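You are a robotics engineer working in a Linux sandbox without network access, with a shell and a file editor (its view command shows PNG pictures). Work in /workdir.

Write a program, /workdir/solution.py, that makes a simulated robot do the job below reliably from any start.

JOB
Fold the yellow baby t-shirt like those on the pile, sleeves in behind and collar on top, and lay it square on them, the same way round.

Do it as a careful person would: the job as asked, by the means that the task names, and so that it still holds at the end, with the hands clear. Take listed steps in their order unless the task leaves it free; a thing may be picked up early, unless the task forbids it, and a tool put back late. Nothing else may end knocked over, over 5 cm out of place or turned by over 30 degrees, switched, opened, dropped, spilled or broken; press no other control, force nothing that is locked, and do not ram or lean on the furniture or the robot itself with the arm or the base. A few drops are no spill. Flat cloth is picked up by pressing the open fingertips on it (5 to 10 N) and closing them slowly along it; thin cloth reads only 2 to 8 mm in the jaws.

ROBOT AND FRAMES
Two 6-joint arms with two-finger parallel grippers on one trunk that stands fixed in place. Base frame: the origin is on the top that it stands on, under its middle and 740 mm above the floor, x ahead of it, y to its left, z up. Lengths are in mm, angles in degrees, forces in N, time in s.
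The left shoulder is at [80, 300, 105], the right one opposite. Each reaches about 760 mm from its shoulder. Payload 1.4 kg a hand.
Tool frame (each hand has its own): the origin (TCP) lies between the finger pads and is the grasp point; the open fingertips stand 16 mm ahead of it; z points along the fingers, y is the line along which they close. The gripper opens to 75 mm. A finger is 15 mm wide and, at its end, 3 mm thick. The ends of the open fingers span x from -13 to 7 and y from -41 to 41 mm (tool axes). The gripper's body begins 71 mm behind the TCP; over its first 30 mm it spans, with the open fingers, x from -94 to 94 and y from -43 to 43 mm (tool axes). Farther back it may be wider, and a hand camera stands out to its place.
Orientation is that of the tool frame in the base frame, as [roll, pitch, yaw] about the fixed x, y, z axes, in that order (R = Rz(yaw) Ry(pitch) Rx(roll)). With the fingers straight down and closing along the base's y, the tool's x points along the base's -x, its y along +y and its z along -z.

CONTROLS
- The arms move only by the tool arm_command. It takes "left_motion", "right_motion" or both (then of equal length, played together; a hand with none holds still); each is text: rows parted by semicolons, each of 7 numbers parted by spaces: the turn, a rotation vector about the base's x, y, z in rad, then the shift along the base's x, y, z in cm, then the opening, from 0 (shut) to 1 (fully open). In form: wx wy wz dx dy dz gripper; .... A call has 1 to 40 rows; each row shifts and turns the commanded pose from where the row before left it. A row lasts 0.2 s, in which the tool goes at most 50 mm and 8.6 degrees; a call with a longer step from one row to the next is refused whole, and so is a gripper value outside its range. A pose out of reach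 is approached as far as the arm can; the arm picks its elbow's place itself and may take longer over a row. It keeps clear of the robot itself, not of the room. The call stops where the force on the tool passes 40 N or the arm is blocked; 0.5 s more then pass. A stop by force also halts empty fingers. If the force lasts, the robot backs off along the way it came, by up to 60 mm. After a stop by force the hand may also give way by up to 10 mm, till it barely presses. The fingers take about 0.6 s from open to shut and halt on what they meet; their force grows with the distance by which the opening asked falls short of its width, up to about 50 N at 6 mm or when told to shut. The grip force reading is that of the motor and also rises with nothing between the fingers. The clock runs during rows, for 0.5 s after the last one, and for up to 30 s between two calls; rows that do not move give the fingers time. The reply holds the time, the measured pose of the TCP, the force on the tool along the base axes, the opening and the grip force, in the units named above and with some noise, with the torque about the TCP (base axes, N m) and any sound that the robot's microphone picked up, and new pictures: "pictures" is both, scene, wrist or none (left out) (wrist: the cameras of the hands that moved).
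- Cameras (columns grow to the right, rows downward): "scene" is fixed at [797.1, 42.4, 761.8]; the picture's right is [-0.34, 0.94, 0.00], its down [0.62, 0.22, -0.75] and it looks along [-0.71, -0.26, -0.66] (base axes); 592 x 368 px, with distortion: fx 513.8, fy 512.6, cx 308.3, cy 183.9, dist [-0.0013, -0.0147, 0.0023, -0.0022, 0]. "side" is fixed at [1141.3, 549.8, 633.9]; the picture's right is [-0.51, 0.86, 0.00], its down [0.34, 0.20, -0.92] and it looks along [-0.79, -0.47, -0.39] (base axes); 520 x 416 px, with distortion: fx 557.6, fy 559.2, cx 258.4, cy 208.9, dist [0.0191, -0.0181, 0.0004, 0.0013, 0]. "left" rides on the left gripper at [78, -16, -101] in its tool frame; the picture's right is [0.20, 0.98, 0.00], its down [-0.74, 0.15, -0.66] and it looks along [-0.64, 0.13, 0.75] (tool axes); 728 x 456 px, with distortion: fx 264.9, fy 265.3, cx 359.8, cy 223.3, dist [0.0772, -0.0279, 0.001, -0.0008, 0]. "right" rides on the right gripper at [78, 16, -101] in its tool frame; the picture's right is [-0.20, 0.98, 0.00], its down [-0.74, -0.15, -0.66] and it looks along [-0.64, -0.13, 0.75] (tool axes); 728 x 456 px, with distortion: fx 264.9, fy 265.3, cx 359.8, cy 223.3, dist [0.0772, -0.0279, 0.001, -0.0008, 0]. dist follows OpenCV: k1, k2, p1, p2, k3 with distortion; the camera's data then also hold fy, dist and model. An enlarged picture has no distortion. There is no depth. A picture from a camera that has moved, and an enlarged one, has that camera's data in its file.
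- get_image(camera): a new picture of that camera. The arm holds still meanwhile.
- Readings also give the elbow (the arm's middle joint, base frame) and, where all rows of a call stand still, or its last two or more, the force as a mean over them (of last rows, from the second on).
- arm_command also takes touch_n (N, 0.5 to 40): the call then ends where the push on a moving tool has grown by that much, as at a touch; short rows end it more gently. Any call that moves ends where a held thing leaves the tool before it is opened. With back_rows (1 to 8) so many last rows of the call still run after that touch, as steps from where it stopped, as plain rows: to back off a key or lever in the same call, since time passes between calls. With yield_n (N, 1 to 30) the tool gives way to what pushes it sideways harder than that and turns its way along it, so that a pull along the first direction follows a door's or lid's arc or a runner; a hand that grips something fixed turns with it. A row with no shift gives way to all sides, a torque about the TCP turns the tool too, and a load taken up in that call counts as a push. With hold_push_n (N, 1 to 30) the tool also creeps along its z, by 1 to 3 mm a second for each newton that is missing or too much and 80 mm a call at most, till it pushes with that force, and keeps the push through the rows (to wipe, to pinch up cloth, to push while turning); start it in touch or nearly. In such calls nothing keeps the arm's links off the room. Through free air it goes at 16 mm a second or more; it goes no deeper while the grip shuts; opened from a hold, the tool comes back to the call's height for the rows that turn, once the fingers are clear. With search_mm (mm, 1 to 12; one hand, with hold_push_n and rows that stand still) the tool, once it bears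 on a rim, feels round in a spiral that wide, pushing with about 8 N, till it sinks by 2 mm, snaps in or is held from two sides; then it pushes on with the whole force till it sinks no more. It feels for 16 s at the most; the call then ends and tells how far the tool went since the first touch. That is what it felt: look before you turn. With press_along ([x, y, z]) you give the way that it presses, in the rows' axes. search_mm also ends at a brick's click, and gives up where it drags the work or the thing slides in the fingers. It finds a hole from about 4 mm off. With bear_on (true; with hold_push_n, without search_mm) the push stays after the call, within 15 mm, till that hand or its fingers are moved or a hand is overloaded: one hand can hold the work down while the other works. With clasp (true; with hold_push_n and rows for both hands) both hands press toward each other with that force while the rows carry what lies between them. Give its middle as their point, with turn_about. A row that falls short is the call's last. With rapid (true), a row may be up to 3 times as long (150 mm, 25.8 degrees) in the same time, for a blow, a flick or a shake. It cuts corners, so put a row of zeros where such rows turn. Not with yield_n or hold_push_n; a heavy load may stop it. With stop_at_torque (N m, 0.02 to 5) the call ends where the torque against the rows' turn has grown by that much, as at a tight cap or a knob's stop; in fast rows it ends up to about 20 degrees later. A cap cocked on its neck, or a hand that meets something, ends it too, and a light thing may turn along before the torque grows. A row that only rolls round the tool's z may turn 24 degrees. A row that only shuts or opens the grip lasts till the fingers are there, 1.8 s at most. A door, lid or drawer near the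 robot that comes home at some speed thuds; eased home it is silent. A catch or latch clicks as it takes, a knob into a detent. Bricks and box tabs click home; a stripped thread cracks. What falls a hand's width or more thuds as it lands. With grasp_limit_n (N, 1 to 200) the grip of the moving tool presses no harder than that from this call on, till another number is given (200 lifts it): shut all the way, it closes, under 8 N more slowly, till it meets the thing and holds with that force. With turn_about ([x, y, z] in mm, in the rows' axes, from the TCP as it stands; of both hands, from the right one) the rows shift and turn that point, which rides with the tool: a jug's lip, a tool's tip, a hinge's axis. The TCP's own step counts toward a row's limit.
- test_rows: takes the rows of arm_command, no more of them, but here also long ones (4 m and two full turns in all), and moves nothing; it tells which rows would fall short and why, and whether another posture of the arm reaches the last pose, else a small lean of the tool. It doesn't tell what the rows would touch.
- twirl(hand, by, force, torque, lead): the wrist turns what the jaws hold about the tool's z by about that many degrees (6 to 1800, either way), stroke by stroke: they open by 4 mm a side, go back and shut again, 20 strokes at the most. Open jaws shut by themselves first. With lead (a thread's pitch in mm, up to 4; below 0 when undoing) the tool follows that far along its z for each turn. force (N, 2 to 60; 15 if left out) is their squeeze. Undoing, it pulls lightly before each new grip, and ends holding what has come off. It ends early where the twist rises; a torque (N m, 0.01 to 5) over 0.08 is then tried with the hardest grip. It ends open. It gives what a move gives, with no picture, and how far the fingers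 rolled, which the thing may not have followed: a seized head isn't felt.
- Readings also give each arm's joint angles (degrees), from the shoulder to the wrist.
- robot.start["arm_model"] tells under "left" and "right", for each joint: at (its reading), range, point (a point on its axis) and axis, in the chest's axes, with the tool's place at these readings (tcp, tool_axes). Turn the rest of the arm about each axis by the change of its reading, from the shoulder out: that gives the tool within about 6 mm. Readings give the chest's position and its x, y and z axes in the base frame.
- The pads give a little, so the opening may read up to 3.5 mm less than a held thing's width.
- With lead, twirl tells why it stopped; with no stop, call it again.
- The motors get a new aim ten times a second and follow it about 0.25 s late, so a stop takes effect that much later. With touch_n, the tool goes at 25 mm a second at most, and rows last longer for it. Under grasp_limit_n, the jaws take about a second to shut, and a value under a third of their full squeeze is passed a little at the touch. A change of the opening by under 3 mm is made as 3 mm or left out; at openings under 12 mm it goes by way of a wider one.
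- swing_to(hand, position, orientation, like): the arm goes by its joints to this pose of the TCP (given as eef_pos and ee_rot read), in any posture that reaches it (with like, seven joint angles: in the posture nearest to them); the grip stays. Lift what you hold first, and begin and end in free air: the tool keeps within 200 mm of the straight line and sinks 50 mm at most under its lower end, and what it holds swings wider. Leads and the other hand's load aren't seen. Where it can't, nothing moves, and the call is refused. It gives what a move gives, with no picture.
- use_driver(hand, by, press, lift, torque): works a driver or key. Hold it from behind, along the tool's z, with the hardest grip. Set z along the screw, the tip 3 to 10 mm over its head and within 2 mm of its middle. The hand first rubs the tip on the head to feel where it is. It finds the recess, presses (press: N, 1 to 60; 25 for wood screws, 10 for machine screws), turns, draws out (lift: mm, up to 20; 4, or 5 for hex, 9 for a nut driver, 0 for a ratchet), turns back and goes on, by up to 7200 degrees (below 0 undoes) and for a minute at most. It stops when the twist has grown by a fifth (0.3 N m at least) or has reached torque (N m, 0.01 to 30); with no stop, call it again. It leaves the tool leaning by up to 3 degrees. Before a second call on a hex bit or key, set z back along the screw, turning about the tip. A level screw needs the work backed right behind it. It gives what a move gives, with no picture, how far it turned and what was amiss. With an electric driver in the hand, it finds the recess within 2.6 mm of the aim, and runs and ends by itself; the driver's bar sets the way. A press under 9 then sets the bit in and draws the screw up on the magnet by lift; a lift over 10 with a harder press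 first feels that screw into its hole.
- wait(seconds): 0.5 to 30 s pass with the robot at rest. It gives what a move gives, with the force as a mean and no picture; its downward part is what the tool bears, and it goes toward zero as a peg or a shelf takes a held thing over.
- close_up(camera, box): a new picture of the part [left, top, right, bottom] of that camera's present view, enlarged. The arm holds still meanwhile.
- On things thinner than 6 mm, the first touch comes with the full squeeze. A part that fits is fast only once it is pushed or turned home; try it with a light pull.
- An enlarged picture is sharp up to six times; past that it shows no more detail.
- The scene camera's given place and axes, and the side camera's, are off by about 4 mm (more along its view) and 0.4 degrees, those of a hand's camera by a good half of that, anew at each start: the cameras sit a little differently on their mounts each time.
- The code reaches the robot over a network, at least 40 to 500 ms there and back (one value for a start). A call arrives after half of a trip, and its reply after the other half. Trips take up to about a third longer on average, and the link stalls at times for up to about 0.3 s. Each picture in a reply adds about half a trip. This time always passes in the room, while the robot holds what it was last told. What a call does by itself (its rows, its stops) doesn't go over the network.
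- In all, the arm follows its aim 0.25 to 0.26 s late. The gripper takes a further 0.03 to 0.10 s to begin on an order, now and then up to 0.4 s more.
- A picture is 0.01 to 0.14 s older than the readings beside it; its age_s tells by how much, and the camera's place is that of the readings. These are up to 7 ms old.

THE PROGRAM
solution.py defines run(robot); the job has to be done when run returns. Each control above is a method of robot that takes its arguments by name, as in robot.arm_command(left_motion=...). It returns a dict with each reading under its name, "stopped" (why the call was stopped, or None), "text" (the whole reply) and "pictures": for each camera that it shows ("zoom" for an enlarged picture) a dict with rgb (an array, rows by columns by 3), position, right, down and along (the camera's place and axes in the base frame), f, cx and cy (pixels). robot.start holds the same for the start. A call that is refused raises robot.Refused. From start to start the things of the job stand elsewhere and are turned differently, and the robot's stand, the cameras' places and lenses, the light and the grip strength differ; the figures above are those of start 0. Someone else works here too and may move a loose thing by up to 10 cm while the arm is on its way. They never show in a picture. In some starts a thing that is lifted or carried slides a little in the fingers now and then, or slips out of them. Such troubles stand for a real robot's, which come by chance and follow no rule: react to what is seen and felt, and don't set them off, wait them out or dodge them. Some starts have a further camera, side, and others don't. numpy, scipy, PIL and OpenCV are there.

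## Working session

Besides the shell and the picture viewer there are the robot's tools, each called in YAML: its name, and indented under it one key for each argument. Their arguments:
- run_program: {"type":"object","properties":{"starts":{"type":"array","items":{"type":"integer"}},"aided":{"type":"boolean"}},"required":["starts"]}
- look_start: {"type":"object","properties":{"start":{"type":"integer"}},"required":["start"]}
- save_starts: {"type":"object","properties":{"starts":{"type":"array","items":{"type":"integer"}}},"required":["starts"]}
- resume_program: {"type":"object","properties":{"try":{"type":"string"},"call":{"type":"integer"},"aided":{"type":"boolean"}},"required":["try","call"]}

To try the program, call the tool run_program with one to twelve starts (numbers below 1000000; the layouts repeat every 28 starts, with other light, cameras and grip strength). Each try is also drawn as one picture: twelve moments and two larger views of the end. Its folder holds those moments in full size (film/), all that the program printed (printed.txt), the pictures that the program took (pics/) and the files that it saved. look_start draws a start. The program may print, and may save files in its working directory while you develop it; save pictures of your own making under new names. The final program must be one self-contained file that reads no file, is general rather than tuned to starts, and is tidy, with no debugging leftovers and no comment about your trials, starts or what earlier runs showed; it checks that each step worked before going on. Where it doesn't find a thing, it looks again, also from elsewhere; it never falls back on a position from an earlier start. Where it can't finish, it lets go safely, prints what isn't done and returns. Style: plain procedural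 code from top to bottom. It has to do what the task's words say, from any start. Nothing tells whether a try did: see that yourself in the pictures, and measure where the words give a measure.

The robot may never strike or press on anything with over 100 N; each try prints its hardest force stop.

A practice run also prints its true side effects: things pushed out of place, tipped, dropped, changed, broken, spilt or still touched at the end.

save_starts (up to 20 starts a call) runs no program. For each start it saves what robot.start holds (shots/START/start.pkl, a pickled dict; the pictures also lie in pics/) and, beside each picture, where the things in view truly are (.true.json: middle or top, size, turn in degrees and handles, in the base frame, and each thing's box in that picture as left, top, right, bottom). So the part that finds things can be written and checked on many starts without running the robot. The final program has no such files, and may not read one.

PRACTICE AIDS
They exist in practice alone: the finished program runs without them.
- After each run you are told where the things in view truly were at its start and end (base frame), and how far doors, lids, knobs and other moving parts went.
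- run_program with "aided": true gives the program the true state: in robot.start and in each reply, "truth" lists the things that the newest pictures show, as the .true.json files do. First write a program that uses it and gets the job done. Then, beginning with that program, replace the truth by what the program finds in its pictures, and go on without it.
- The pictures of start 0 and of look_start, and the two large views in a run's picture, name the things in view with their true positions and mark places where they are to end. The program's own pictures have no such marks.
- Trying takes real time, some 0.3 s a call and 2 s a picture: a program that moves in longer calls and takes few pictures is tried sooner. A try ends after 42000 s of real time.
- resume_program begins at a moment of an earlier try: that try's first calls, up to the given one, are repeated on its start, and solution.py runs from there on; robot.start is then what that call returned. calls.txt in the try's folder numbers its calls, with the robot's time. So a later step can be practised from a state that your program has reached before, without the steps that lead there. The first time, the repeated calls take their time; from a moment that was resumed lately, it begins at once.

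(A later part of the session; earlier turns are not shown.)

```bash
cd /workdir; cat src/kin.py src/mot.py src/vis.py
```

```text
"""Folds the yellow baby t-shirt and lays it on the pile."""
import itertools
from contextlib import suppress
from functools import partial

import cv2
import numpy as np
from scipy import ndimage
from scipy.interpolate import CubicHermiteSpline
from scipy.linalg import block_diag
from scipy.optimize import least_squares, minimize
from scipy.spatial.transform import Rotation

HANDS = ("left", "right")
SIDE = {"left": 1.0, "right": -1.0}
OTHER = {"left": "right", "right": "left"}
UP = np.array([0.0, 0.0, 1.0])
CORNER = np.array([-60.0, -740.0])  # cell (0, 0) of the table's map; a cell is 1 mm, rows run along x
CELLS = (700, 1200)
state = {}


class Failed(Exception):
    """The job cannot be finished."""


class Rumpled(Exception):
    """The shirt has to be spread out and folded anew."""


# ---------------------------------------------------------------- geometry

def rot(axis, degrees):
    angle = np.radians(degrees)
    i = "xyz".index(axis)
    j, k = (i + 1) % 3, (i + 2) % 3
    matrix = np.zeros(np.shape(angle) + (3, 3))
    matrix[..., i, i] = 1.0
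    matrix[..., j, j] = matrix[..., k, k] = np.cos(angle)
    matrix[..., k, j], matrix[..., j, k] = np.sin(angle), -np.sin(angle)
    return matrix


def length(v):
    return np.linalg.norm(v, axis=-1)


def unit(v):
    return np.asarray(v, float) / np.maximum(length(v), 1e-9)[..., None]


def heading(v):
    return np.degrees(np.arctan2(np.asarray(v)[..., 1], np.asarray(v)[..., 0]))


def toward(degrees):
    return np.stack([np.cos(np.radians(degrees)), np.sin(np.radians(degrees))], -1)


def wrap(degrees):
    return (degrees + 180.0) % 360.0 - 180.0


def at(xy, z):
    return np.array([xy[0], xy[1], z], float)


def turn_between(a, b):
    return Rotation.from_matrix(b @ a.T).as_rotvec()


def frame_at(origin, degrees):
    """A level frame: its origin, and its two axes as rows."""
    return np.asarray(origin, float), toward(np.array([degrees, degrees + 90.0]))


def out_of(frame, points):
    return frame[0] + np.asarray(points, float) @ frame[1]


def into(frame, points):
    return (np.asarray(points, float) - frame[0]) @ frame[1].T


# ---------------------------------------------------------------- the arms

UPPER_ARM, FOREARM, WRIST, HAND = 264.0, 252.2, 73.3, np.array([42.5, 0.0, 167.2])
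JOINT_LOW = np.array([-145.0, -85.0, 8.0, -72.0, -85.0, -115.0])
JOINT_HIGH = np.array([145.0, 115.0, 158.0, 99.5, 85.0, 115.0])
FINGERTIPS = np.array([-3.0, 0.0, 16.0])  # the middle between them, in the tool's frame
HAND_BALLS = np.array([(-14, 0, -11, 14), (-52, 38, -70, 12), (-52, -38, -70, 12), (-88, 42, -100, 14), (-90, -36, -78, 14),
                       (-80, 0, -88, 18), (-4, 34, -62, 12), (-4, -34, -62, 12), (88, -20, -112, 19), (35, -12, -112, 12),
                       (-45, 0, -95, 40), (-45, 0, -150, 37), (-47, 0, -195, 37)], float)
MAST = np.linspace([0.0, 0.0, 20.0], [0.0, 0.0, 740.0], 19), np.r_[68.0, 52.0, np.full(17, 27.0)]
THINGS_HEIGHT = 48.0
FARTHEST = 575.0  # unless the table is seen to end, a wall may stand beyond this
# How an arm and its camera differ from what the readings tell, and the usual sizes of these errors.
JOINT_OFFSETS, FOOT_SHIFT, CAMERA_TURN, CAMERA_SHIFT = slice(0, 6), slice(6, 9), slice(9, 12), slice(12, 15)
USUAL_ERRORS = np.array([0.5, 1.0, 1.0, 4.0, 2.0, 4.0, 15.0, 5.0, 5.0, 0.3, 0.3, 0.3, 3.0, 3.0, 3.0])


def arm_base(hand):
    return np.array([60.0, 300.0 * SIDE[hand], 105.0]) + state["errors"][hand][FOOT_SHIFT]


def bearing(hand, point):
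    return heading(np.asarray(point)[..., :2] - arm_base(hand)[:2])


def tool_axes(yaw, tilt=(0.0, 0.0)):
    """Fingers down and turned by yaw, then tilted toward the level vector tilt by its length in degrees."""
    way = heading(tilt)
    return rot("z", way) @ rot("y", -length(tilt)) @ rot("z", yaw - way) @ np.diag([-1.0, 1.0, -1.0])


def joints_for(hand, p, axes):
    """Joint angles (between the links) of poses, and their margins to the limits in degrees."""
    c = p - axes @ HAND - arm_base(hand)
    azimuth = heading(c)
    local = rot("z", -azimuth) @ axes
    sideways = np.degrees(np.arcsin(np.clip(local[..., 1, 2], -1, 1)))
    pitch = np.degrees(np.arctan2(local[..., 0, 2], local[..., 2, 2])) % 360.0
    roll = heading((rot("x", sideways) @ rot("y", -pitch) @ local)[..., 0])
    r = length(c[..., :2]) - 20.0 - WRIST * np.sin(np.radians(pitch))
    z = c[..., 2] - WRIST * np.cos(np.radians(pitch))
    span = np.hypot(r, z)
    bend = np.arccos(np.clip((span ** 2 - UPPER_ARM ** 2 - FOREARM ** 2) / (2 * UPPER_ARM * FOREARM), -1, 1))
    shoulder = np.degrees(np.arctan2(r, z) - np.arctan2(FOREARM * np.sin(bend), UPPER_ARM + FOREARM * np.cos(bend)))
    bend = np.degrees(bend)
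    q = np.stack([azimuth, shoulder, bend, pitch - shoulder - bend, sideways, roll], -1)
    read = q - state["errors"][hand][JOINT_OFFSETS]
    spare = (UPPER_ARM + FOREARM - span[..., None]) / 2.0 - 4.0
    return q, np.concatenate([np.minimum(read - JOINT_LOW, JOINT_HIGH - read), spare], -1)


def arm_points(hand, q):
    """Shoulder, elbow, wrist, hand's root and TCP, and the tool's axes, at these joint angles."""
    plane, pitches = rot("z", q[..., 0]), np.cumsum(q[..., 1:4], -1)
    points = [arm_base(hand) + plane[..., 0] * 20.0]
    for i, link in enumerate((UPPER_ARM, FOREARM, WRIST)):
        points.append(points[-1] + link * (plane @ rot("y", pitches[..., i]))[..., 2])
    axes = plane @ rot("y", pitches[..., 2]) @ rot("x", -q[..., 4]) @ rot("z", q[..., 5])
    return np.stack(points + [points[-1] + axes @ HAND], -2), axes


def arm_balls(hand, q):
    """Centres and radii of balls that cover an arm: 9 up to the elbow, 8 from there to the wrist, then the hand's."""
    points, axes = arm_points(hand, q)
    shoulder, elbow, wrist, root, tcp = np.moveaxis(points, -2, 0)
    plane = rot("z", q[..., 0])
    foot = np.broadcast_to(arm_base(hand) - 90.0 * UP, shoulder.shape)
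    bracket = wrist - 240.0 * (plane @ rot("y", q[..., 1:3].sum(-1) + 13.0))[..., 2]
    motor = root - 72.0 * (plane @ rot("y", q[..., 1:4].sum(-1)))[..., 0]
    links = [np.linspace(a, b, count, axis=-2) for a, b, count in (
        (foot, (foot + shoulder) / 2, 2), (shoulder, elbow, 7), (bracket, wrist, 7), (motor, motor, 1))]
    own = tcp[..., None, :] + (HAND_BALLS[:, :3] * [1.0, SIDE[hand], 1.0]) @ np.swapaxes(axes, -1, -2)
    radii = np.r_[45.0, 48.0, 60.0, np.full(5, 44.0), 58.0, 56.0, np.full(5, 42.0), 52.0, 46.0, HAND_BALLS[:, 3]]
    return np.concatenate(links + [own], -2), radii


def gaps(a, b):
    """How far each ball of a is from the nearest one of b."""
    squares = (a[0] ** 2).sum(-1)[..., None] + (b[0] ** 2).sum(-1)[..., None, :] - 2.0 * a[0] @ np.swapaxes(b[0], -1, -2)
    return (np.sqrt(np.abs(squares)) - b[1]).min(-1) - a[1]


def clear_of_things(points):
    """How far these points are from the pile and the basket."""
    level = ndimage.map_coordinates(state["clear"], np.moveaxis(points[..., :2] - CORNER, -1, 0), order=1, mode="nearest")
    return np.hypot(level, np.maximum(points[..., 2] - THINGS_HEIGHT, 0.0))


def room_for(hand, p, axes):
    """How freely the arm holds these poses (its joints' margins, its gaps to itself and to the room), and its balls."""
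    q, margins = joints_for(hand, p, axes)
    centres, radii = arm_balls(hand, q)
    own = gaps((centres[..., 17:, :], radii[17:]), (centres[..., :7, :], radii[:7])).min(-1)
    mast = gaps((centres[..., 8:, :], radii[8:]), MAST).min(-1)
    body = centres[..., 18:, :]
    table = (np.min([body[..., 2], state["farthest"] - body[..., 0], clear_of_things(body)], 0) - radii[18:]).min(-1)
    return np.concatenate([margins, np.stack([own - 10.0, mast, table], -1) / 2.0 - 5.0], -1), (centres, radii)


def tcp_for(tips, axes, opening=0.0):
    """The TCP that puts the fingertips' middle over these points, and the lowest tip at their height."""
    p = tips - axes @ FINGERTIPS
    p[..., 2] += 10.0 * np.abs(axes[..., 2, 0]) + (opening / 2.0 + 2.0) * np.abs(axes[..., 2, 1])
    return p


# ---------------------------------------------------------------- moving

PARKED = {"left": np.array([25.0, -20.0, 75.0, 85.0, 0.0, -40.0]),
          "right": np.array([-25.0, -20.0, 75.0, 85.0, 0.0, 40.0])}
SURVEY = {"left": np.array([-27.0, 7.0, 33.0, 88.0, -30.0, -105.0]),
          "right": np.array([-6.0, -9.0, 63.0, 88.0, 52.0, 88.0])}
ASIDE = {"left": np.array([27.0, -32.0, 73.0, 92.0, -24.0, -105.0]),
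         "right": np.array([-40.0, -18.0, 72.0, 90.0, -27.0, -105.0])}
OUTWARD = {"left": np.array([50.0, -23.0, 74.0, 92.0, -24.0, -63.0]),
           "right": np.array([-69.0, -23.0, 74.0, 92.0, 24.0, 63.0])}
JAW = 75.0
APART = 14.0  # the least gap between the two arms


def offset(hand, p, axes, sign):
    """The pose to which the joints' offsets (sign 1) or their reverse (sign -1) take this one."""
    q = joints_for(hand, p, axes)[0]
    points, turns = arm_points(hand, np.array([q, q + sign * state["errors"][hand][JOINT_OFFSETS]]))
    return p + points[1, -1] - points[0, -1], turns[1] @ turns[0].T @ axes


def as_read(hand, p, axes):
    p, axes = offset(hand, p, axes, -1)
    return p - state["errors"][hand][FOOT_SHIFT], axes


def reading(hand, reply=None):
    reply = reply or state["last"]
    return (np.array(reply[hand + "_eef_pos"], float),
            Rotation.from_euler("xyz", reply[hand + "_ee_rot"], degrees=True).as_matrix())


def pose(hand, reply=None):
    p, axes = reading(hand, reply)
    return offset(hand, p + state["errors"][hand][FOOT_SHIFT], axes, 1)


def lag(hand):
    """From where the hand has come to rest to where it is commanded."""
    return state["aim"][hand][0] - reading(hand)[0]


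def joints(hand):
    return joints_for(hand, *pose(hand))[0]


def width(hand):
    return state["last"][hand + "_width"]


def begin(robot):
    state.clear()
    state.update(robot=robot, last=robot.start, farthest=FARTHEST, clear=np.full(CELLS, 999.0), grey={}, held=[], least=np.inf, steps=0,
                 apart=APART)
    state["errors"] = {hand: 0.0 * USUAL_ERRORS for hand in HANDS}
    state["aim"] = {hand: reading(hand) for hand in HANDS}
    state["opening"] = {hand: JAW if width(hand) > 20 else 0.0 for hand in HANDS}


def send(rows, **options):
    """Plays each hand's rows of (turn, shift, opening); tells whether all of them ran."""
    text = {hand + "_motion": "; ".join(" ".join("%.4f" % v for v in [*turn, *(shift / 10.0), opening / JAW])
                                        for turn, shift, opening in steps) for hand, steps in rows.items()}
    reply = state["last"] = state["robot"].arm_command(**text, **options)
    state["apart"] += 1.5 * ("the other arm" in reply["text"])
    whole = not reply["stopped"] and "out of reach" not in reply["text"]
    for hand, steps in rows.items():
        p, axes = state["aim"][hand]
        for turn, shift, opening in steps:
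            p, axes = p + shift, Rotation.from_rotvec(turn).as_matrix() @ axes
        if "hold_push_n" in options:
            p = at(p, reading(hand)[0][2] - 5.0)
        state["aim"][hand] = (p, axes) if whole else reading(hand)
        state["opening"][hand] = opening if whole or width(hand) > 12.0 else 0.0
    log(rows, options, reply)
    return whole


def move(paths, speed=48.0, rest=0, pictures="none", **options):
    """Takes each hand through its (position, axes, opening); both reach their n-th one together."""
    turn_step = 0.0029 * max(speed, 50.0)
    now = dict(state["aim"])
    rows = {hand: [] for hand in paths}
    for goals in zip(*paths.values()):
        legs = {}
        for hand, (p, axes, opening) in zip(paths, goals):
            p, axes = as_read(hand, p, axes)
            legs[hand] = turn_between(now[hand][1], axes), p - now[hand][0], opening
            now[hand] = p, axes
        count = max(max(length(turn) / turn_step, length(shift) / speed) for turn, shift, _ in legs.values())
        count = max(1, int(np.ceil(count)))
        for hand, (turn, shift, opening) in legs.items():
            rows[hand] += [(turn / count, shift / count, opening)] * count
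    for steps in rows.values():
        steps += [(np.zeros(3), np.zeros(3), steps[-1][2])] * rest
    total = len(next(iter(rows.values())))
    if speed > 50.0:
        options["rapid"] = True
    return all(send({hand: steps[first:first + 40] for hand, steps in rows.items()},
                    pictures=pictures if first + 40 >= total else "none", **options) for first in range(0, total, 40))


def sweep(stations):
    """The joint angles of both arms in small steps through these stations."""
    steps = {hand: [] for hand in HANDS}
    for start, end in zip(stations, stations[1:]):
        longest = 0.0
        for hand in HANDS:
            points, axes = arm_points(hand, np.linspace(start[hand], end[hand], 9))
            turns = Rotation.from_matrix(axes[1:] @ np.swapaxes(axes[:-1], 1, 2)).magnitude()
            longest = max(longest, 8 * length(np.diff(points[:, -1], axis=0)).max() / 85.0, 8 * turns.max() / 0.24)
        for hand in HANDS:
            steps[hand] += list(np.linspace(start[hand], end[hand], int(longest) + 2)[1:])
    return {hand: np.array(q) for hand, q in steps.items()}


def swing_path(goals):
    """A way for both arms to these joint angles (a hand with none stays) that keeps them clear of each other."""
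    start = {hand: joints(hand) for hand in HANDS}
    end = {**start, **goals}
    detours = [[], *([{**start, hand: end[hand]}] for hand in HANDS), *([{**start, hand: PARKED[hand]},
               {**end, hand: PARKED[hand]}] for hand in HANDS), [PARKED]]
    found = []
    for detour in detours:
        steps = sweep([start, *detour, end])
        apart = gaps(*(arm_balls(hand, steps[hand]) for hand in HANDS)).min(-1)
        found.append((min(apart.min() - min(apart[-1], APART + 6.0), 0.0), -len(apart), steps))
    steps = max(found, key=lambda way: way[:2])[2]
    return {hand: [(points[-1], axes) for points, axes in zip(*arm_points(hand, steps[hand]))] for hand in HANDS}


def swing(goals, opening=0.0, **options):
    """Moves the arms through free air to these joint angles, and sets the opening at the end."""
    for attempt in range(4):
        paths = {hand: [(*step, opening if i >= len(path) - 3 else state["opening"][hand]) for i, step in enumerate(path)]
                 for hand, path in swing_path(goals).items()}
        if move(paths, speed=100.0, **options):
            return
        for hand in HANDS:
            points, axes = arm_points(hand, joints(hand) + [7.0 * SIDE[hand], -1.5 * attempt, -2.0, 0.0, 0.0, 0.0])
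            move({hand: [(points[-1], axes, JAW / 2)]})
    raise Failed("the arms do not get to where they are sent")

# ---------------------------------------------------------------- cameras

def camera_from(picture, hand=None, reply=None):
    """A picture with its camera's data; a hand's camera is put where the calibrated arm holds it."""
    left, _, right = np.linalg.svd(np.array([picture["right"], picture["down"], picture["along"]], float))
    f = float(picture["f"])
    camera = dict(rgb=picture["rgb"], position=np.array(picture["position"], float), axes=left @ right, hand=hand,
                  lens=np.array([[f, 0, picture["cx"]], [0, picture.get("fy", f), picture["cy"]], [0, 0, 1.0]]),
                  dist=np.array(picture.get("dist", np.zeros(5)), float))
    if hand:
        p, axes = reading(hand, reply)
        true_p, true_axes = pose(hand, reply)
        errors = state["errors"][hand]
        turn = true_axes @ Rotation.from_rotvec(errors[CAMERA_TURN], degrees=True).as_matrix() @ axes.T
        camera.update(position=true_p + true_axes @ (axes.T @ (camera["position"] - p) + errors[CAMERA_SHIFT]),
                      axes=camera["axes"] @ turn.T, tool=(true_p, true_axes), opening=(reply or state["last"])[hand + "_width"])
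    return camera


def look(name):
    return camera_from(state["robot"].get_image(camera=name)["pictures"][name], name if name in HANDS else None)


def project(camera, points):
    local = (np.asarray(points, float) - camera["position"]) @ camera["axes"].T
    depth = np.maximum(local[..., 2], 1e-3)
    x, y = local[..., 0] / depth, local[..., 1] / depth
    k1, k2, p1, p2 = camera["dist"][:4]
    r2 = x * x + y * y
    scale = 1 + k1 * r2 + k2 * r2 * r2
    lens = camera["lens"]
    u = lens[0, 0] * (x * scale + 2 * p1 * x * y + p2 * (r2 + 2 * x * x)) + lens[0, 2]
    v = lens[1, 1] * (y * scale + p1 * (r2 + 2 * y * y) + 2 * p2 * x * y) + lens[1, 2]
    return np.where(((depth > 1) & (r2 < 3.0))[..., None], np.stack([u, v], -1), -1e4)


def rays(camera, pixels):
    flat = cv2.undistortPointsIter(np.asarray(pixels, float).reshape(-1, 1, 2), camera["lens"], camera["dist"],
                                   None, None, (cv2.TERM_CRITERIA_COUNT, 30, 0)).reshape(-1, 2)
    ways = np.c_[flat, np.ones(len(flat))] @ camera["axes"]
    return ways / np.linalg.norm(ways, axis=1, keepdims=True)


def own_hand_mask(camera):
    """The pixels in which a hand's camera sees its own gripper."""
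    mask = np.zeros(camera["rgb"].shape[:2], np.uint8)
    if camera["hand"]:
        p, axes = camera["tool"]
        half = camera["opening"] / 2.0
        parts = [[(x, y, -62.0) for x in (-90.0, 4.0) for y in (-56.0 - half / 3, 56.0 + half / 3)]
                 + [(x, y, -90.0) for x in (-20.0, 2.0) for y in (-50.0, 50.0)]]
        for side in (-1.0, 1.0):
            parts.append([(x, side * (half + y), z) for x, y, z in
                          ((9, -1, 18), (9, 4, 18), (-14, -1, 18), (-14, 4, 18), (10, -1, -55), (10, 32, -55),
                           (-60, -1, -70), (-60, 32, -70), (10, 9, -8))])
        for part in parts:
            pixels = project(camera, p + np.array(part) @ axes.T)
            cv2.fillConvexPoly(mask, cv2.convexHull(pixels[pixels[:, 0] > -5e3].astype(np.int32)), 1)
    return cv2.dilate(mask, disc(5)) > 0


def cameras_in(reply):
    return [camera_from(picture, name if name in HANDS else None, reply) for name, picture in reply["pictures"].items()]


def views_from(goals, opening=0.0):
    """The hands' pictures at these joint angles. At rest in free air the readings also refine the commanded poses."""
    swing(goals, opening, rest=2, pictures="wrist")
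    for hand, (p, axes) in state["aim"].items():
        state["aim"][hand] = p - lag(hand) / 2, Rotation.from_rotvec(turn_between(axes, reading(hand)[1]) / 2).as_matrix() @ axes
    return cameras_in(state["last"])


def disc(radius):
    return cv2.getStructuringElement(cv2.MORPH_ELLIPSE, (2 * radius + 1, 2 * radius + 1))


# ---------------------------------------------------------------- calibration on the holes in the arms' base plates

HOLES = np.array([[(60.0 + x, middle + y, 2.0) for x in (-20, 20) for y in (-20, 20)] for middle in (-370, -230, 230, 370)])
PLATE_VIEWS = np.array([(20, -14, 105, 84, -31, -63), (10, 13, 78, 91, -41, -76), (11, -20, 115, 83, 34, 73),
                        (-35, 2, 96, 87, -40, 19), (-41, -9, 89, 81, -4, 25), (-60, -30, 102, 61, -23, 35),
                        (-69, -33, 117, 44, 4, 43), (-55, -12, 108, 84, 38, 75), (-70, -24, 97, 90, 2, 95),
                        (-65, -19, 39, 92, 7, 65)], float)


def holes_in(camera, square):
    """The places and pixels, as rows, of those holes of a square of four that show as bright dots."""
    corner = square.mean(0) - [85.0, 85.0, 0.0]
    pixels = project(camera, corner + np.stack(np.indices((171, 171, 1)), -1)[:, :, 0]).astype(np.float32)
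    light = np.log(camera["rgb"].mean(2, dtype=np.float32) + 5.0)
    light = cv2.GaussianBlur(cv2.remap(light, pixels, None, cv2.INTER_LINEAR, borderValue=9.0), (0, 0), 1.2)
    contrast = light - cv2.dilate(light, disc(7) - np.pad(disc(6), 1))
    dots = []
    for i, j in np.argwhere(((contrast > 0.06) & (light == cv2.dilate(light, disc(4))))[4:-4, 4:-4]):
        dot = np.maximum(light[i:i + 9, j:j + 9] - (light - 0.6 * contrast)[i + 4, j + 4], 0.0)
        dots.append(corner + at(np.add(ndimage.center_of_mass(dot), (i, j)), 0.0))
    dots, found = np.array(dots), []
    for dot, hole in itertools.product(dots, square):
        off = length((square - hole + dot)[:, None] - dots)
        near = off.min(1) < 5.0
        if near.sum() > max(len(found), 1 + (length(dot - hole) > 8.0) + (length(dot - hole) > 20.0)):
            found = np.c_[square, project(camera, dots[off.argmin(1)])][near]
    return list(found)


def calibrate():
    """Finds each arm's errors; tells whether they explain the pictures."""
    replies = []
    for postures in (*({"left": q, "right": q * [-1, 1, 1, 1, -1, -1]} for q in PLATE_VIEWS), SURVEY, ASIDE):
        views_from(postures)
        replies.append(state["last"])

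    def cameras(hand):
        return [camera_from(reply["pictures"][hand], hand, reply) for reply in replies]

    def misses(shares, hand, seen):
        state["errors"][hand] = shares * USUAL_ERRORS
        return np.vstack([project(camera, holes[:, :3]) - holes[:, 3:] for camera, holes in zip(cameras(hand), seen)])

    def softened(shares, hand, seen, tolerance):
        off = misses(shares, hand, seen)
        return np.r_[(off / 0.7 / (1.0 + (length(off)[:, None] / tolerance) ** 2) ** 0.4).ravel(), shares]

    good, dice = True, np.random.default_rng(0)
    for hand in HANDS:
        count, best = 0, 0.0 * USUAL_ERRORS
        for attempt in range(30):
            shares = best * (attempt % 2) + min(attempt, 1.0) * dice.normal(size=15) * np.r_[2.0, 2.0, 1.0, np.full(12, 1.0 - 0.7 * (attempt % 2))]
            for tolerance in (20.0, 8.0, 4.0, 2.5):
                state["errors"][hand] = shares * USUAL_ERRORS
                seen = [np.reshape([hole for square in HOLES for hole in holes_in(camera, square)], (-1, 5)) for camera in cameras(hand)]
                shares = least_squares(softened, shares, args=(hand, seen, tolerance), max_nfev=25).x
            close = length(misses(shares, hand, seen)) < 3.0
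            if close.sum() - (~close).sum() > count:
                count, best = close.sum() - (~close).sum(), shares
            if count >= 52 - min(attempt, 10):
                break
        state["errors"][hand] = best * USUAL_ERRORS
        say("calibrated", hand, count, attempt, state["errors"][hand].round(1).tolist())
        good &= count >= 28
    return good
```

```bash
cd /workdir; cat src/top.py src/fit.py
```

```text
# ---------------------------------------------------------------- the table seen from above

def cell(xy):
    return tuple(np.clip(np.round(np.asarray(xy)[..., :2] - CORNER).astype(int), 0, np.array(CELLS) - 1).T)


def points_of(mask):
    return np.argwhere(mask) + CORNER


def grown(mask, radius):
    change = cv2.dilate if radius > 0 else cv2.erode
    return change(mask.astype(np.uint8), disc(abs(radius))) > 0


def distance_to(mask):
    return cv2.distanceTransform((~mask).astype(np.uint8), cv2.DIST_L2, 5).clip(0.0, 999.0).astype(float)


def largest(mask):
    labels, count = ndimage.label(mask)
    return labels == 1 + np.argmax(np.bincount(labels.ravel())[1:]) if count else mask


def robot_mask(camera):
    """The pixels in which the arms or the mast may hide the table."""
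    mask = own_hand_mask(camera).astype(np.uint8)
    groups = [(np.linspace([0, 0, 20], [0, 0, 800], 40), np.r_[48, 45, 42, 35, np.full(36, 26.0)])]
    for hand in HANDS:
        centres, radii = arm_balls(hand, joints(hand))
        count = 15 if hand == camera["hand"] else None
        groups.append((centres[:count], np.clip(radii[:count], 26.0, 44.0)))
    around = np.array([toward(a) for a in range(0, 360, 30)])
    for centres, radii in groups:
        for centre, radius in zip(centres, radii):
            way = unit(centre - camera["position"])
            across = unit(np.cross(way, [0.3, 0.5, 0.8]))
            rim = project(camera, centre + radius * around @ np.array([across, np.cross(way, across)]))
            if (rim[:, 0] > -5e3).all():
                cv2.fillConvexPoly(mask, rim.astype(np.int32), 1)
    return mask > 0


def top_view(camera, height=6.0):
    """The picture drawn onto a level plane, its colours as multiples of the table's grey, and what is seen of it."""
    if "hidden" not in camera:
        camera["hidden"] = robot_mask(camera)
    grid = np.stack([*np.meshgrid(CORNER[0] + np.arange(0, CELLS[0], 4) + 1.5, CORNER[1] + np.arange(0, CELLS[1], 4) + 1.5,
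                                  indexing="ij"), np.full((CELLS[0] // 4, CELLS[1] // 4), height)], -1)
    pixels = project(camera, grid).astype(np.float32)
    pixels = np.nan_to_num(cv2.resize(np.where(pixels < -5e3, np.nan, pixels), CELLS[::-1]), nan=-1e4)
    rgb = cv2.remap(camera["rgb"], pixels, None, cv2.INTER_LINEAR).astype(np.float32) + 1.0
    clear = np.pad(~camera["hidden"][3:-3, 3:-3], 3).astype(np.uint8)
    seen = cv2.remap(clear, pixels, None, cv2.INTER_NEAREST) > 0
    if "grey" not in camera:
        (x0, y0), (x1, y1) = cell([100, -600]), cell([400, 450])
        sample = rgb[x0:x1:4, y0:y1:4][seen[x0:x1:4, y0:y1:4]]
        known = state["grey"].get(camera["hand"], np.full(3, 128.0))
        warmth = np.log(sample[:, 1] / sample[:, 2] * known[2] / known[1])
        if camera["hand"] not in state["grey"] and len(sample):
            warmth -= np.percentile(warmth, 15)
        table = sample[(np.abs(warmth) < 0.07) & (sample[:, 0] > 0.55 * known[0])]
        camera["grey"] = np.median(table[table[:, 0] < 1.3 * np.percentile(table[:, 0], 15)], axis=0) if len(table) > 500 else known
    return rgb / camera["grey"], seen


def is_yellow(rgb):
    return (rgb[..., 1] > 1.52 * rgb[..., 2]) & (rgb[..., 0] > 0.85 * rgb[..., 1]) & (rgb[..., 0] > 0.12)


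def cloth_in(camera, height):
    """The shirt's cells in a camera's top view, with its print, and the cells that the camera sees."""
    rgb, seen = top_view(camera, height)
    yellow = is_yellow(rgb) & seen
    between = distance_to(distance_to(yellow) > 30.0) > 30.0
    return ndimage.binary_fill_holes(grown(grown(yellow | (between & (rgb[..., 2] > min(1.3, 245.0 / camera["grey"][2]))), 3), -3)) & seen, seen


def has_moved(mask, cameras, height):
    """Whether the cameras see the shirt clearly beside the place that mask gives."""
    views = [cloth_in(camera, height) for camera in cameras]
    votes = sum(2.0 * cloth - seen for cloth, seen in views)[::3, ::3].astype(np.float32)
    misfit = votes.clip(0.0).sum() - cv2.matchTemplate(np.pad(votes, 40), mask[::3, ::3].astype(np.float32), cv2.TM_CCORR)
    say("  gone", 3 * (np.array(np.unravel_index(misfit.argmin(), misfit.shape)) - 40), int(misfit.min()), int(misfit[39:42, 39:42].min()))
    return misfit.min() < 0.6 * misfit[39:42, 39:42].min() - 60.0


def shirt_mask(cameras, height=8.0):
    """Where the shirt is in all cameras that see the place; the first two give its outline."""
    some, every = np.zeros(CELLS, bool), np.ones(CELLS, bool)
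    for i, camera in enumerate(cameras):
        cloth, seen = cloth_in(camera, height)
        some |= cloth
        every &= (cloth if i < 2 else grown(cloth, 4)) | ~seen
    return ndimage.binary_fill_holes(largest(grown(grown(some & every, -2), 2)))


# ---------------------------------------------------------------- shapes

# The flat t-shirt as (u, v): u runs from the hem to the collar, v from the middle to the side.
SHIRT_LENGTH, HALF_WIDTH = 325.0, 122.0
SIDES = (1.0, -1.0)
PILE_HEIGHT = 40.0
CLEAR_COLLAR = 0.7


def box(frame, u, v):
    """The cells between these limits of a frame's two coordinates."""
    corners = out_of(frame, [(u[0], v[0]), (u[1], v[0]), (u[1], v[1]), (u[0], v[1])]) - CORNER
    return cv2.fillConvexPoly(np.zeros(CELLS, np.uint8), np.round(8 * corners[:, ::-1]).astype(np.int32), 1, shift=3) > 0


def extent(mask, frame, axis, place):
    """The least and the greatest coordinate of the mask along one axis of the frame, at this place on the other."""
    points = into(frame, points_of(mask))
    off = np.abs(points[:, 1 - axis] - place)
    return np.percentile(points[off < off.min() + 5.0, axis], [0.3, 99.7])


def edge_at(mask, frame, u, side):
    return (side * extent(mask, frame, 1, u)).max()


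def corners_of(mask):
    """The outline's corners on the table, counter-clockwise: (point, direction into the cloth, angle)."""
    rim = max(cv2.findContours(mask.astype(np.uint8), cv2.RETR_EXTERNAL, cv2.CHAIN_APPROX_NONE)[0], key=len)
    rim = ndimage.gaussian_filter1d(rim[:, 0, ::-1] + CORNER, 2.0, axis=0, mode="wrap")
    before, after = unit(np.roll(rim, 40, 0) - rim), unit(np.roll(rim, -40, 0) - rim)
    angles = (heading(before) - heading(after)) % 360.0
    sharpest = (angles == ndimage.minimum_filter1d(angles, 61, mode="wrap")) & (angles < 150.0)
    return [(rim[i], unit(before[i] + after[i]), angles[i]) for i in np.flatnonzero(sharpest & (rim[:, 0] < state["edge"] + 8.0))]


def hem_in(mask, held):
    """The frame in the middle of an end that is as wide, straight and square as the hem, or None.

    An end between the places where the hands have let go needs to fit less well.
    """
    found = []
    for (a, _, one), (b, _, other) in itertools.permutations(corners_of(mask), 2):
        if abs(length(a - b) / 2 - HALF_WIDTH + 8.0) < 18.0 and max(abs(one - 93.0), abs(other - 93.0)) < 35.0:
            frame = frame_at((a + b) / 2, heading(b - a) + 90.0)
            bends = [extent(mask, frame, 0, v)[0] for v in (-75.0, -25.0, 25.0, 75.0)]
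            sides = [edge_at(mask, frame, u, side) - HALF_WIDTH + 4.0 for u in (35.0, 75.0) for side in SIDES]
            slope, start = np.polyfit((-75.0, -25.0, 25.0, 75.0), bends, 1)
            known = len(held) == 2 and length(np.mean(held, 0) - frame[0]) < 50.0
            found.append((max(np.abs(bends).max(), 0.7 * np.abs(sides).max()) - 8.0 * known,
                          frame_at(out_of(frame, (start, 0.0)), heading(frame[1][0]) - np.degrees(slope))))
    misfit, frame = min(found, key=lambda hem: hem[0], default=(np.inf, None))
    return frame if misfit < 20.0 and mask.sum() > 42000 else None


def neck_in(mask, frame):
    """How far beside the axis of the hem's frame the middle between the collar's two points lies."""
    ends = ndimage.grey_closing([extent(mask, frame, 0, v)[1] for v in np.arange(-84.0, 85.0, 2.0)], 13)
    peaks = 2.0 * ends[7:-7] - ends[:-14] - ends[14:]
    return 2.0 * np.argmax(peaks[:-42] + peaks[42:]) - 28.0


def print_area(camera, mask, height):
    """How much of the white print on the chest shows."""
    rgb, seen = top_view(camera, height)
    return (grown(mask, -3) & seen & ~is_yellow(rgb) & (rgb[..., 1] > 0.9)).sum()


def is_face_up(cameras, mask, hem):
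    """Whether the body shows its print or, with the shoulders turned over onto it, these show no front neckline."""
    if extent(mask, hem, 0, 0.0)[1] < SHIRT_LENGTH - 60.0:
        return collar_in(cameras[:2], mask, 15.0, heading(-hem[1][0]) + np.array([-20.0, 0.0, 20.0]))[1] < CLEAR_COLLAR
    return print_area(cameras[0], mask, 6.0) > 600


def table_edge(camera):
    """How far ahead the table's grey top ends."""
    rgb, seen = top_view(camera, 0.0)
    (x0, y0), (_, y1) = cell([350.0, -300.0]), cell([350.0, 40.0])
    grey = np.abs(np.log(rgb[..., 0] / rgb[..., 2])) < 0.18
    bare = seen & ~is_yellow(rgb)
    other = (bare & ~grey)[x0:, y0:y1].sum(1) > (bare & grey)[x0:, y0:y1].sum(1) + 10
    return min(350.0 + np.argmax(np.r_[other, True]), FARTHEST)


def basket_cells(camera):
    """The cells within a bright rim that stands on the table."""
    rgb, seen = top_view(camera, 54.0)
    light = np.log(cv2.GaussianBlur(rgb[..., 0], (0, 0), 2.0))
    rim = (cv2.morphologyEx(light, cv2.MORPH_GRADIENT, disc(4)) > 0.18) & (light > 0.15)
    rim &= grown(seen, -6) & (distance_to(cloth_in(camera, 54.0)[0]) > 10.0)
    rim[cell([state["edge"] - 45.0, 0.0])[0]:] = False
    found = np.zeros(CELLS, bool)
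    labels, count = ndimage.label(distance_to(rim) < 24.0)
    for label in range(1, count + 1):
        hull = cv2.convexHull(cv2.findNonZero((rim & (labels == label)).astype(np.uint8)))
        if cv2.contourArea(hull) > 6000:
            inside = cv2.fillConvexPoly(np.zeros(CELLS, np.uint8), hull, 1) > 0
            found |= inside & (1.015 < np.median(rgb[inside, 0] / rgb[inside, 1]) < 1.15)
    return found


def pile_cells(camera):
    """The cells of the pile's pale green top in a camera's view, and those in which it would show."""
    rgb, seen = top_view(camera, PILE_HEIGHT - 12.0)
    red, green, blue = np.moveaxis(cv2.GaussianBlur(rgb, (0, 0), 1.5), -1, 0)
    seen = seen & ~grown(is_yellow(rgb), 5)
    return grown(grown((green > 1.04 * red) & (green > 1.04 * blue) & (green > 0.5) & seen, -3), 3), seen


def fitted_box(votes, size, frame, inertia=0.0):
    """The frame near this one in which a box of that size gathers the most votes; each mm or degree of change costs inertia."""
    def cost(x):
        return inertia * length(x - start) - votes[box(frame_at(x[:2], x[2]), *np.outer(size, (-0.5, 0.5)))].sum()

    start = np.r_[frame[0], heading(frame[1][0])]
    simplex = start + np.vstack([np.zeros(3), np.diag([15.0, 15.0, 5.0])])
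    fit = minimize(cost, start, method="Nelder-Mead", options=dict(initial_simplex=simplex, xatol=0.3, fatol=10.0))
    return frame_at(fit.x[:2], fit.x[2])


def pile_in(camera):
    """The frame in the middle of the pile, pointing to its collar, and its length and width; None unless all of it shows."""
    found, seen = pile_cells(camera)
    found = ndimage.binary_fill_holes(largest(grown(grown(found, 6), -6)))
    if not 15000 < found.sum() < 36000 or (grown(found, 4) & ~seen).sum() > 300:
        return None
    middle, _, turn = cv2.minAreaRect(points_of(found).astype(np.float32))
    light = cv2.GaussianBlur(np.log(top_view(camera, PILE_HEIGHT - 2.0)[0].sum(2)), (0, 0), 2.0)
    grooves = np.maximum(cv2.morphologyEx(light, cv2.MORPH_BLACKHAT, disc(11)) - 0.03, 1e-6) * grown(found, -12)
    collar = heading(ndimage.center_of_mass(grooves) + CORNER - middle)
    frame = frame_at(middle, turn + 90.0 * np.round(wrap(collar - turn) / 90.0))
    size = np.sqrt(12.0) * into(frame, points_of(found)).std(0)
    return fitted_box(2.0 * found - 1.0, size, frame), size


def arc(radius, facing, span):
    """A filter that averages over an arc about its middle."""
    kernel = np.zeros((121, 121), np.float32)
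    np.add.at(kernel, tuple(np.round(60 + radius * toward(facing + np.linspace(-span, span, 200))).astype(int).T), 1 / 200)
    return kernel


def collar_in(cameras, mask, height, facings):
    """The frame in the middle of a front neckline within the mask, pointing away from the chest, and how clear it is."""
    (x0, y0), (x1, y1) = cell(points_of(mask).min(0) - 20.0), cell(points_of(mask).max(0) + 20.0)
    found = []
    for camera in cameras:
        rgb, seen = top_view(camera, height)
        light = cv2.GaussianBlur(np.log(rgb[x0:x1, y0:y1, :2].sum(2)), (0, 0), 1.0)
        lines = np.clip(cv2.morphologyEx(light, cv2.MORPH_BLACKHAT, disc(5)) / 0.12, 0.0, 1.0) * (grown(mask, -2) & seen)[x0:x1, y0:y1]
        thick = cv2.GaussianBlur(cv2.dilate(lines, disc(1)), (0, 0), 1.0)
        for facing in facings:
            seam = arc(50.5, facing + 180.0, 80.0) + 0.4 * arc(38.5, facing + 180.0, 80.0) - arc(60.0, facing + 180.0, 80.0)
            score = cv2.filter2D(thick, -1, seam, borderType=cv2.BORDER_CONSTANT)
            found.append((frame_at(CORNER + (x0, y0) + np.unravel_index(score.argmax(), score.shape), facing), score.max()))
    return max(found, key=lambda collar: collar[1])
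```

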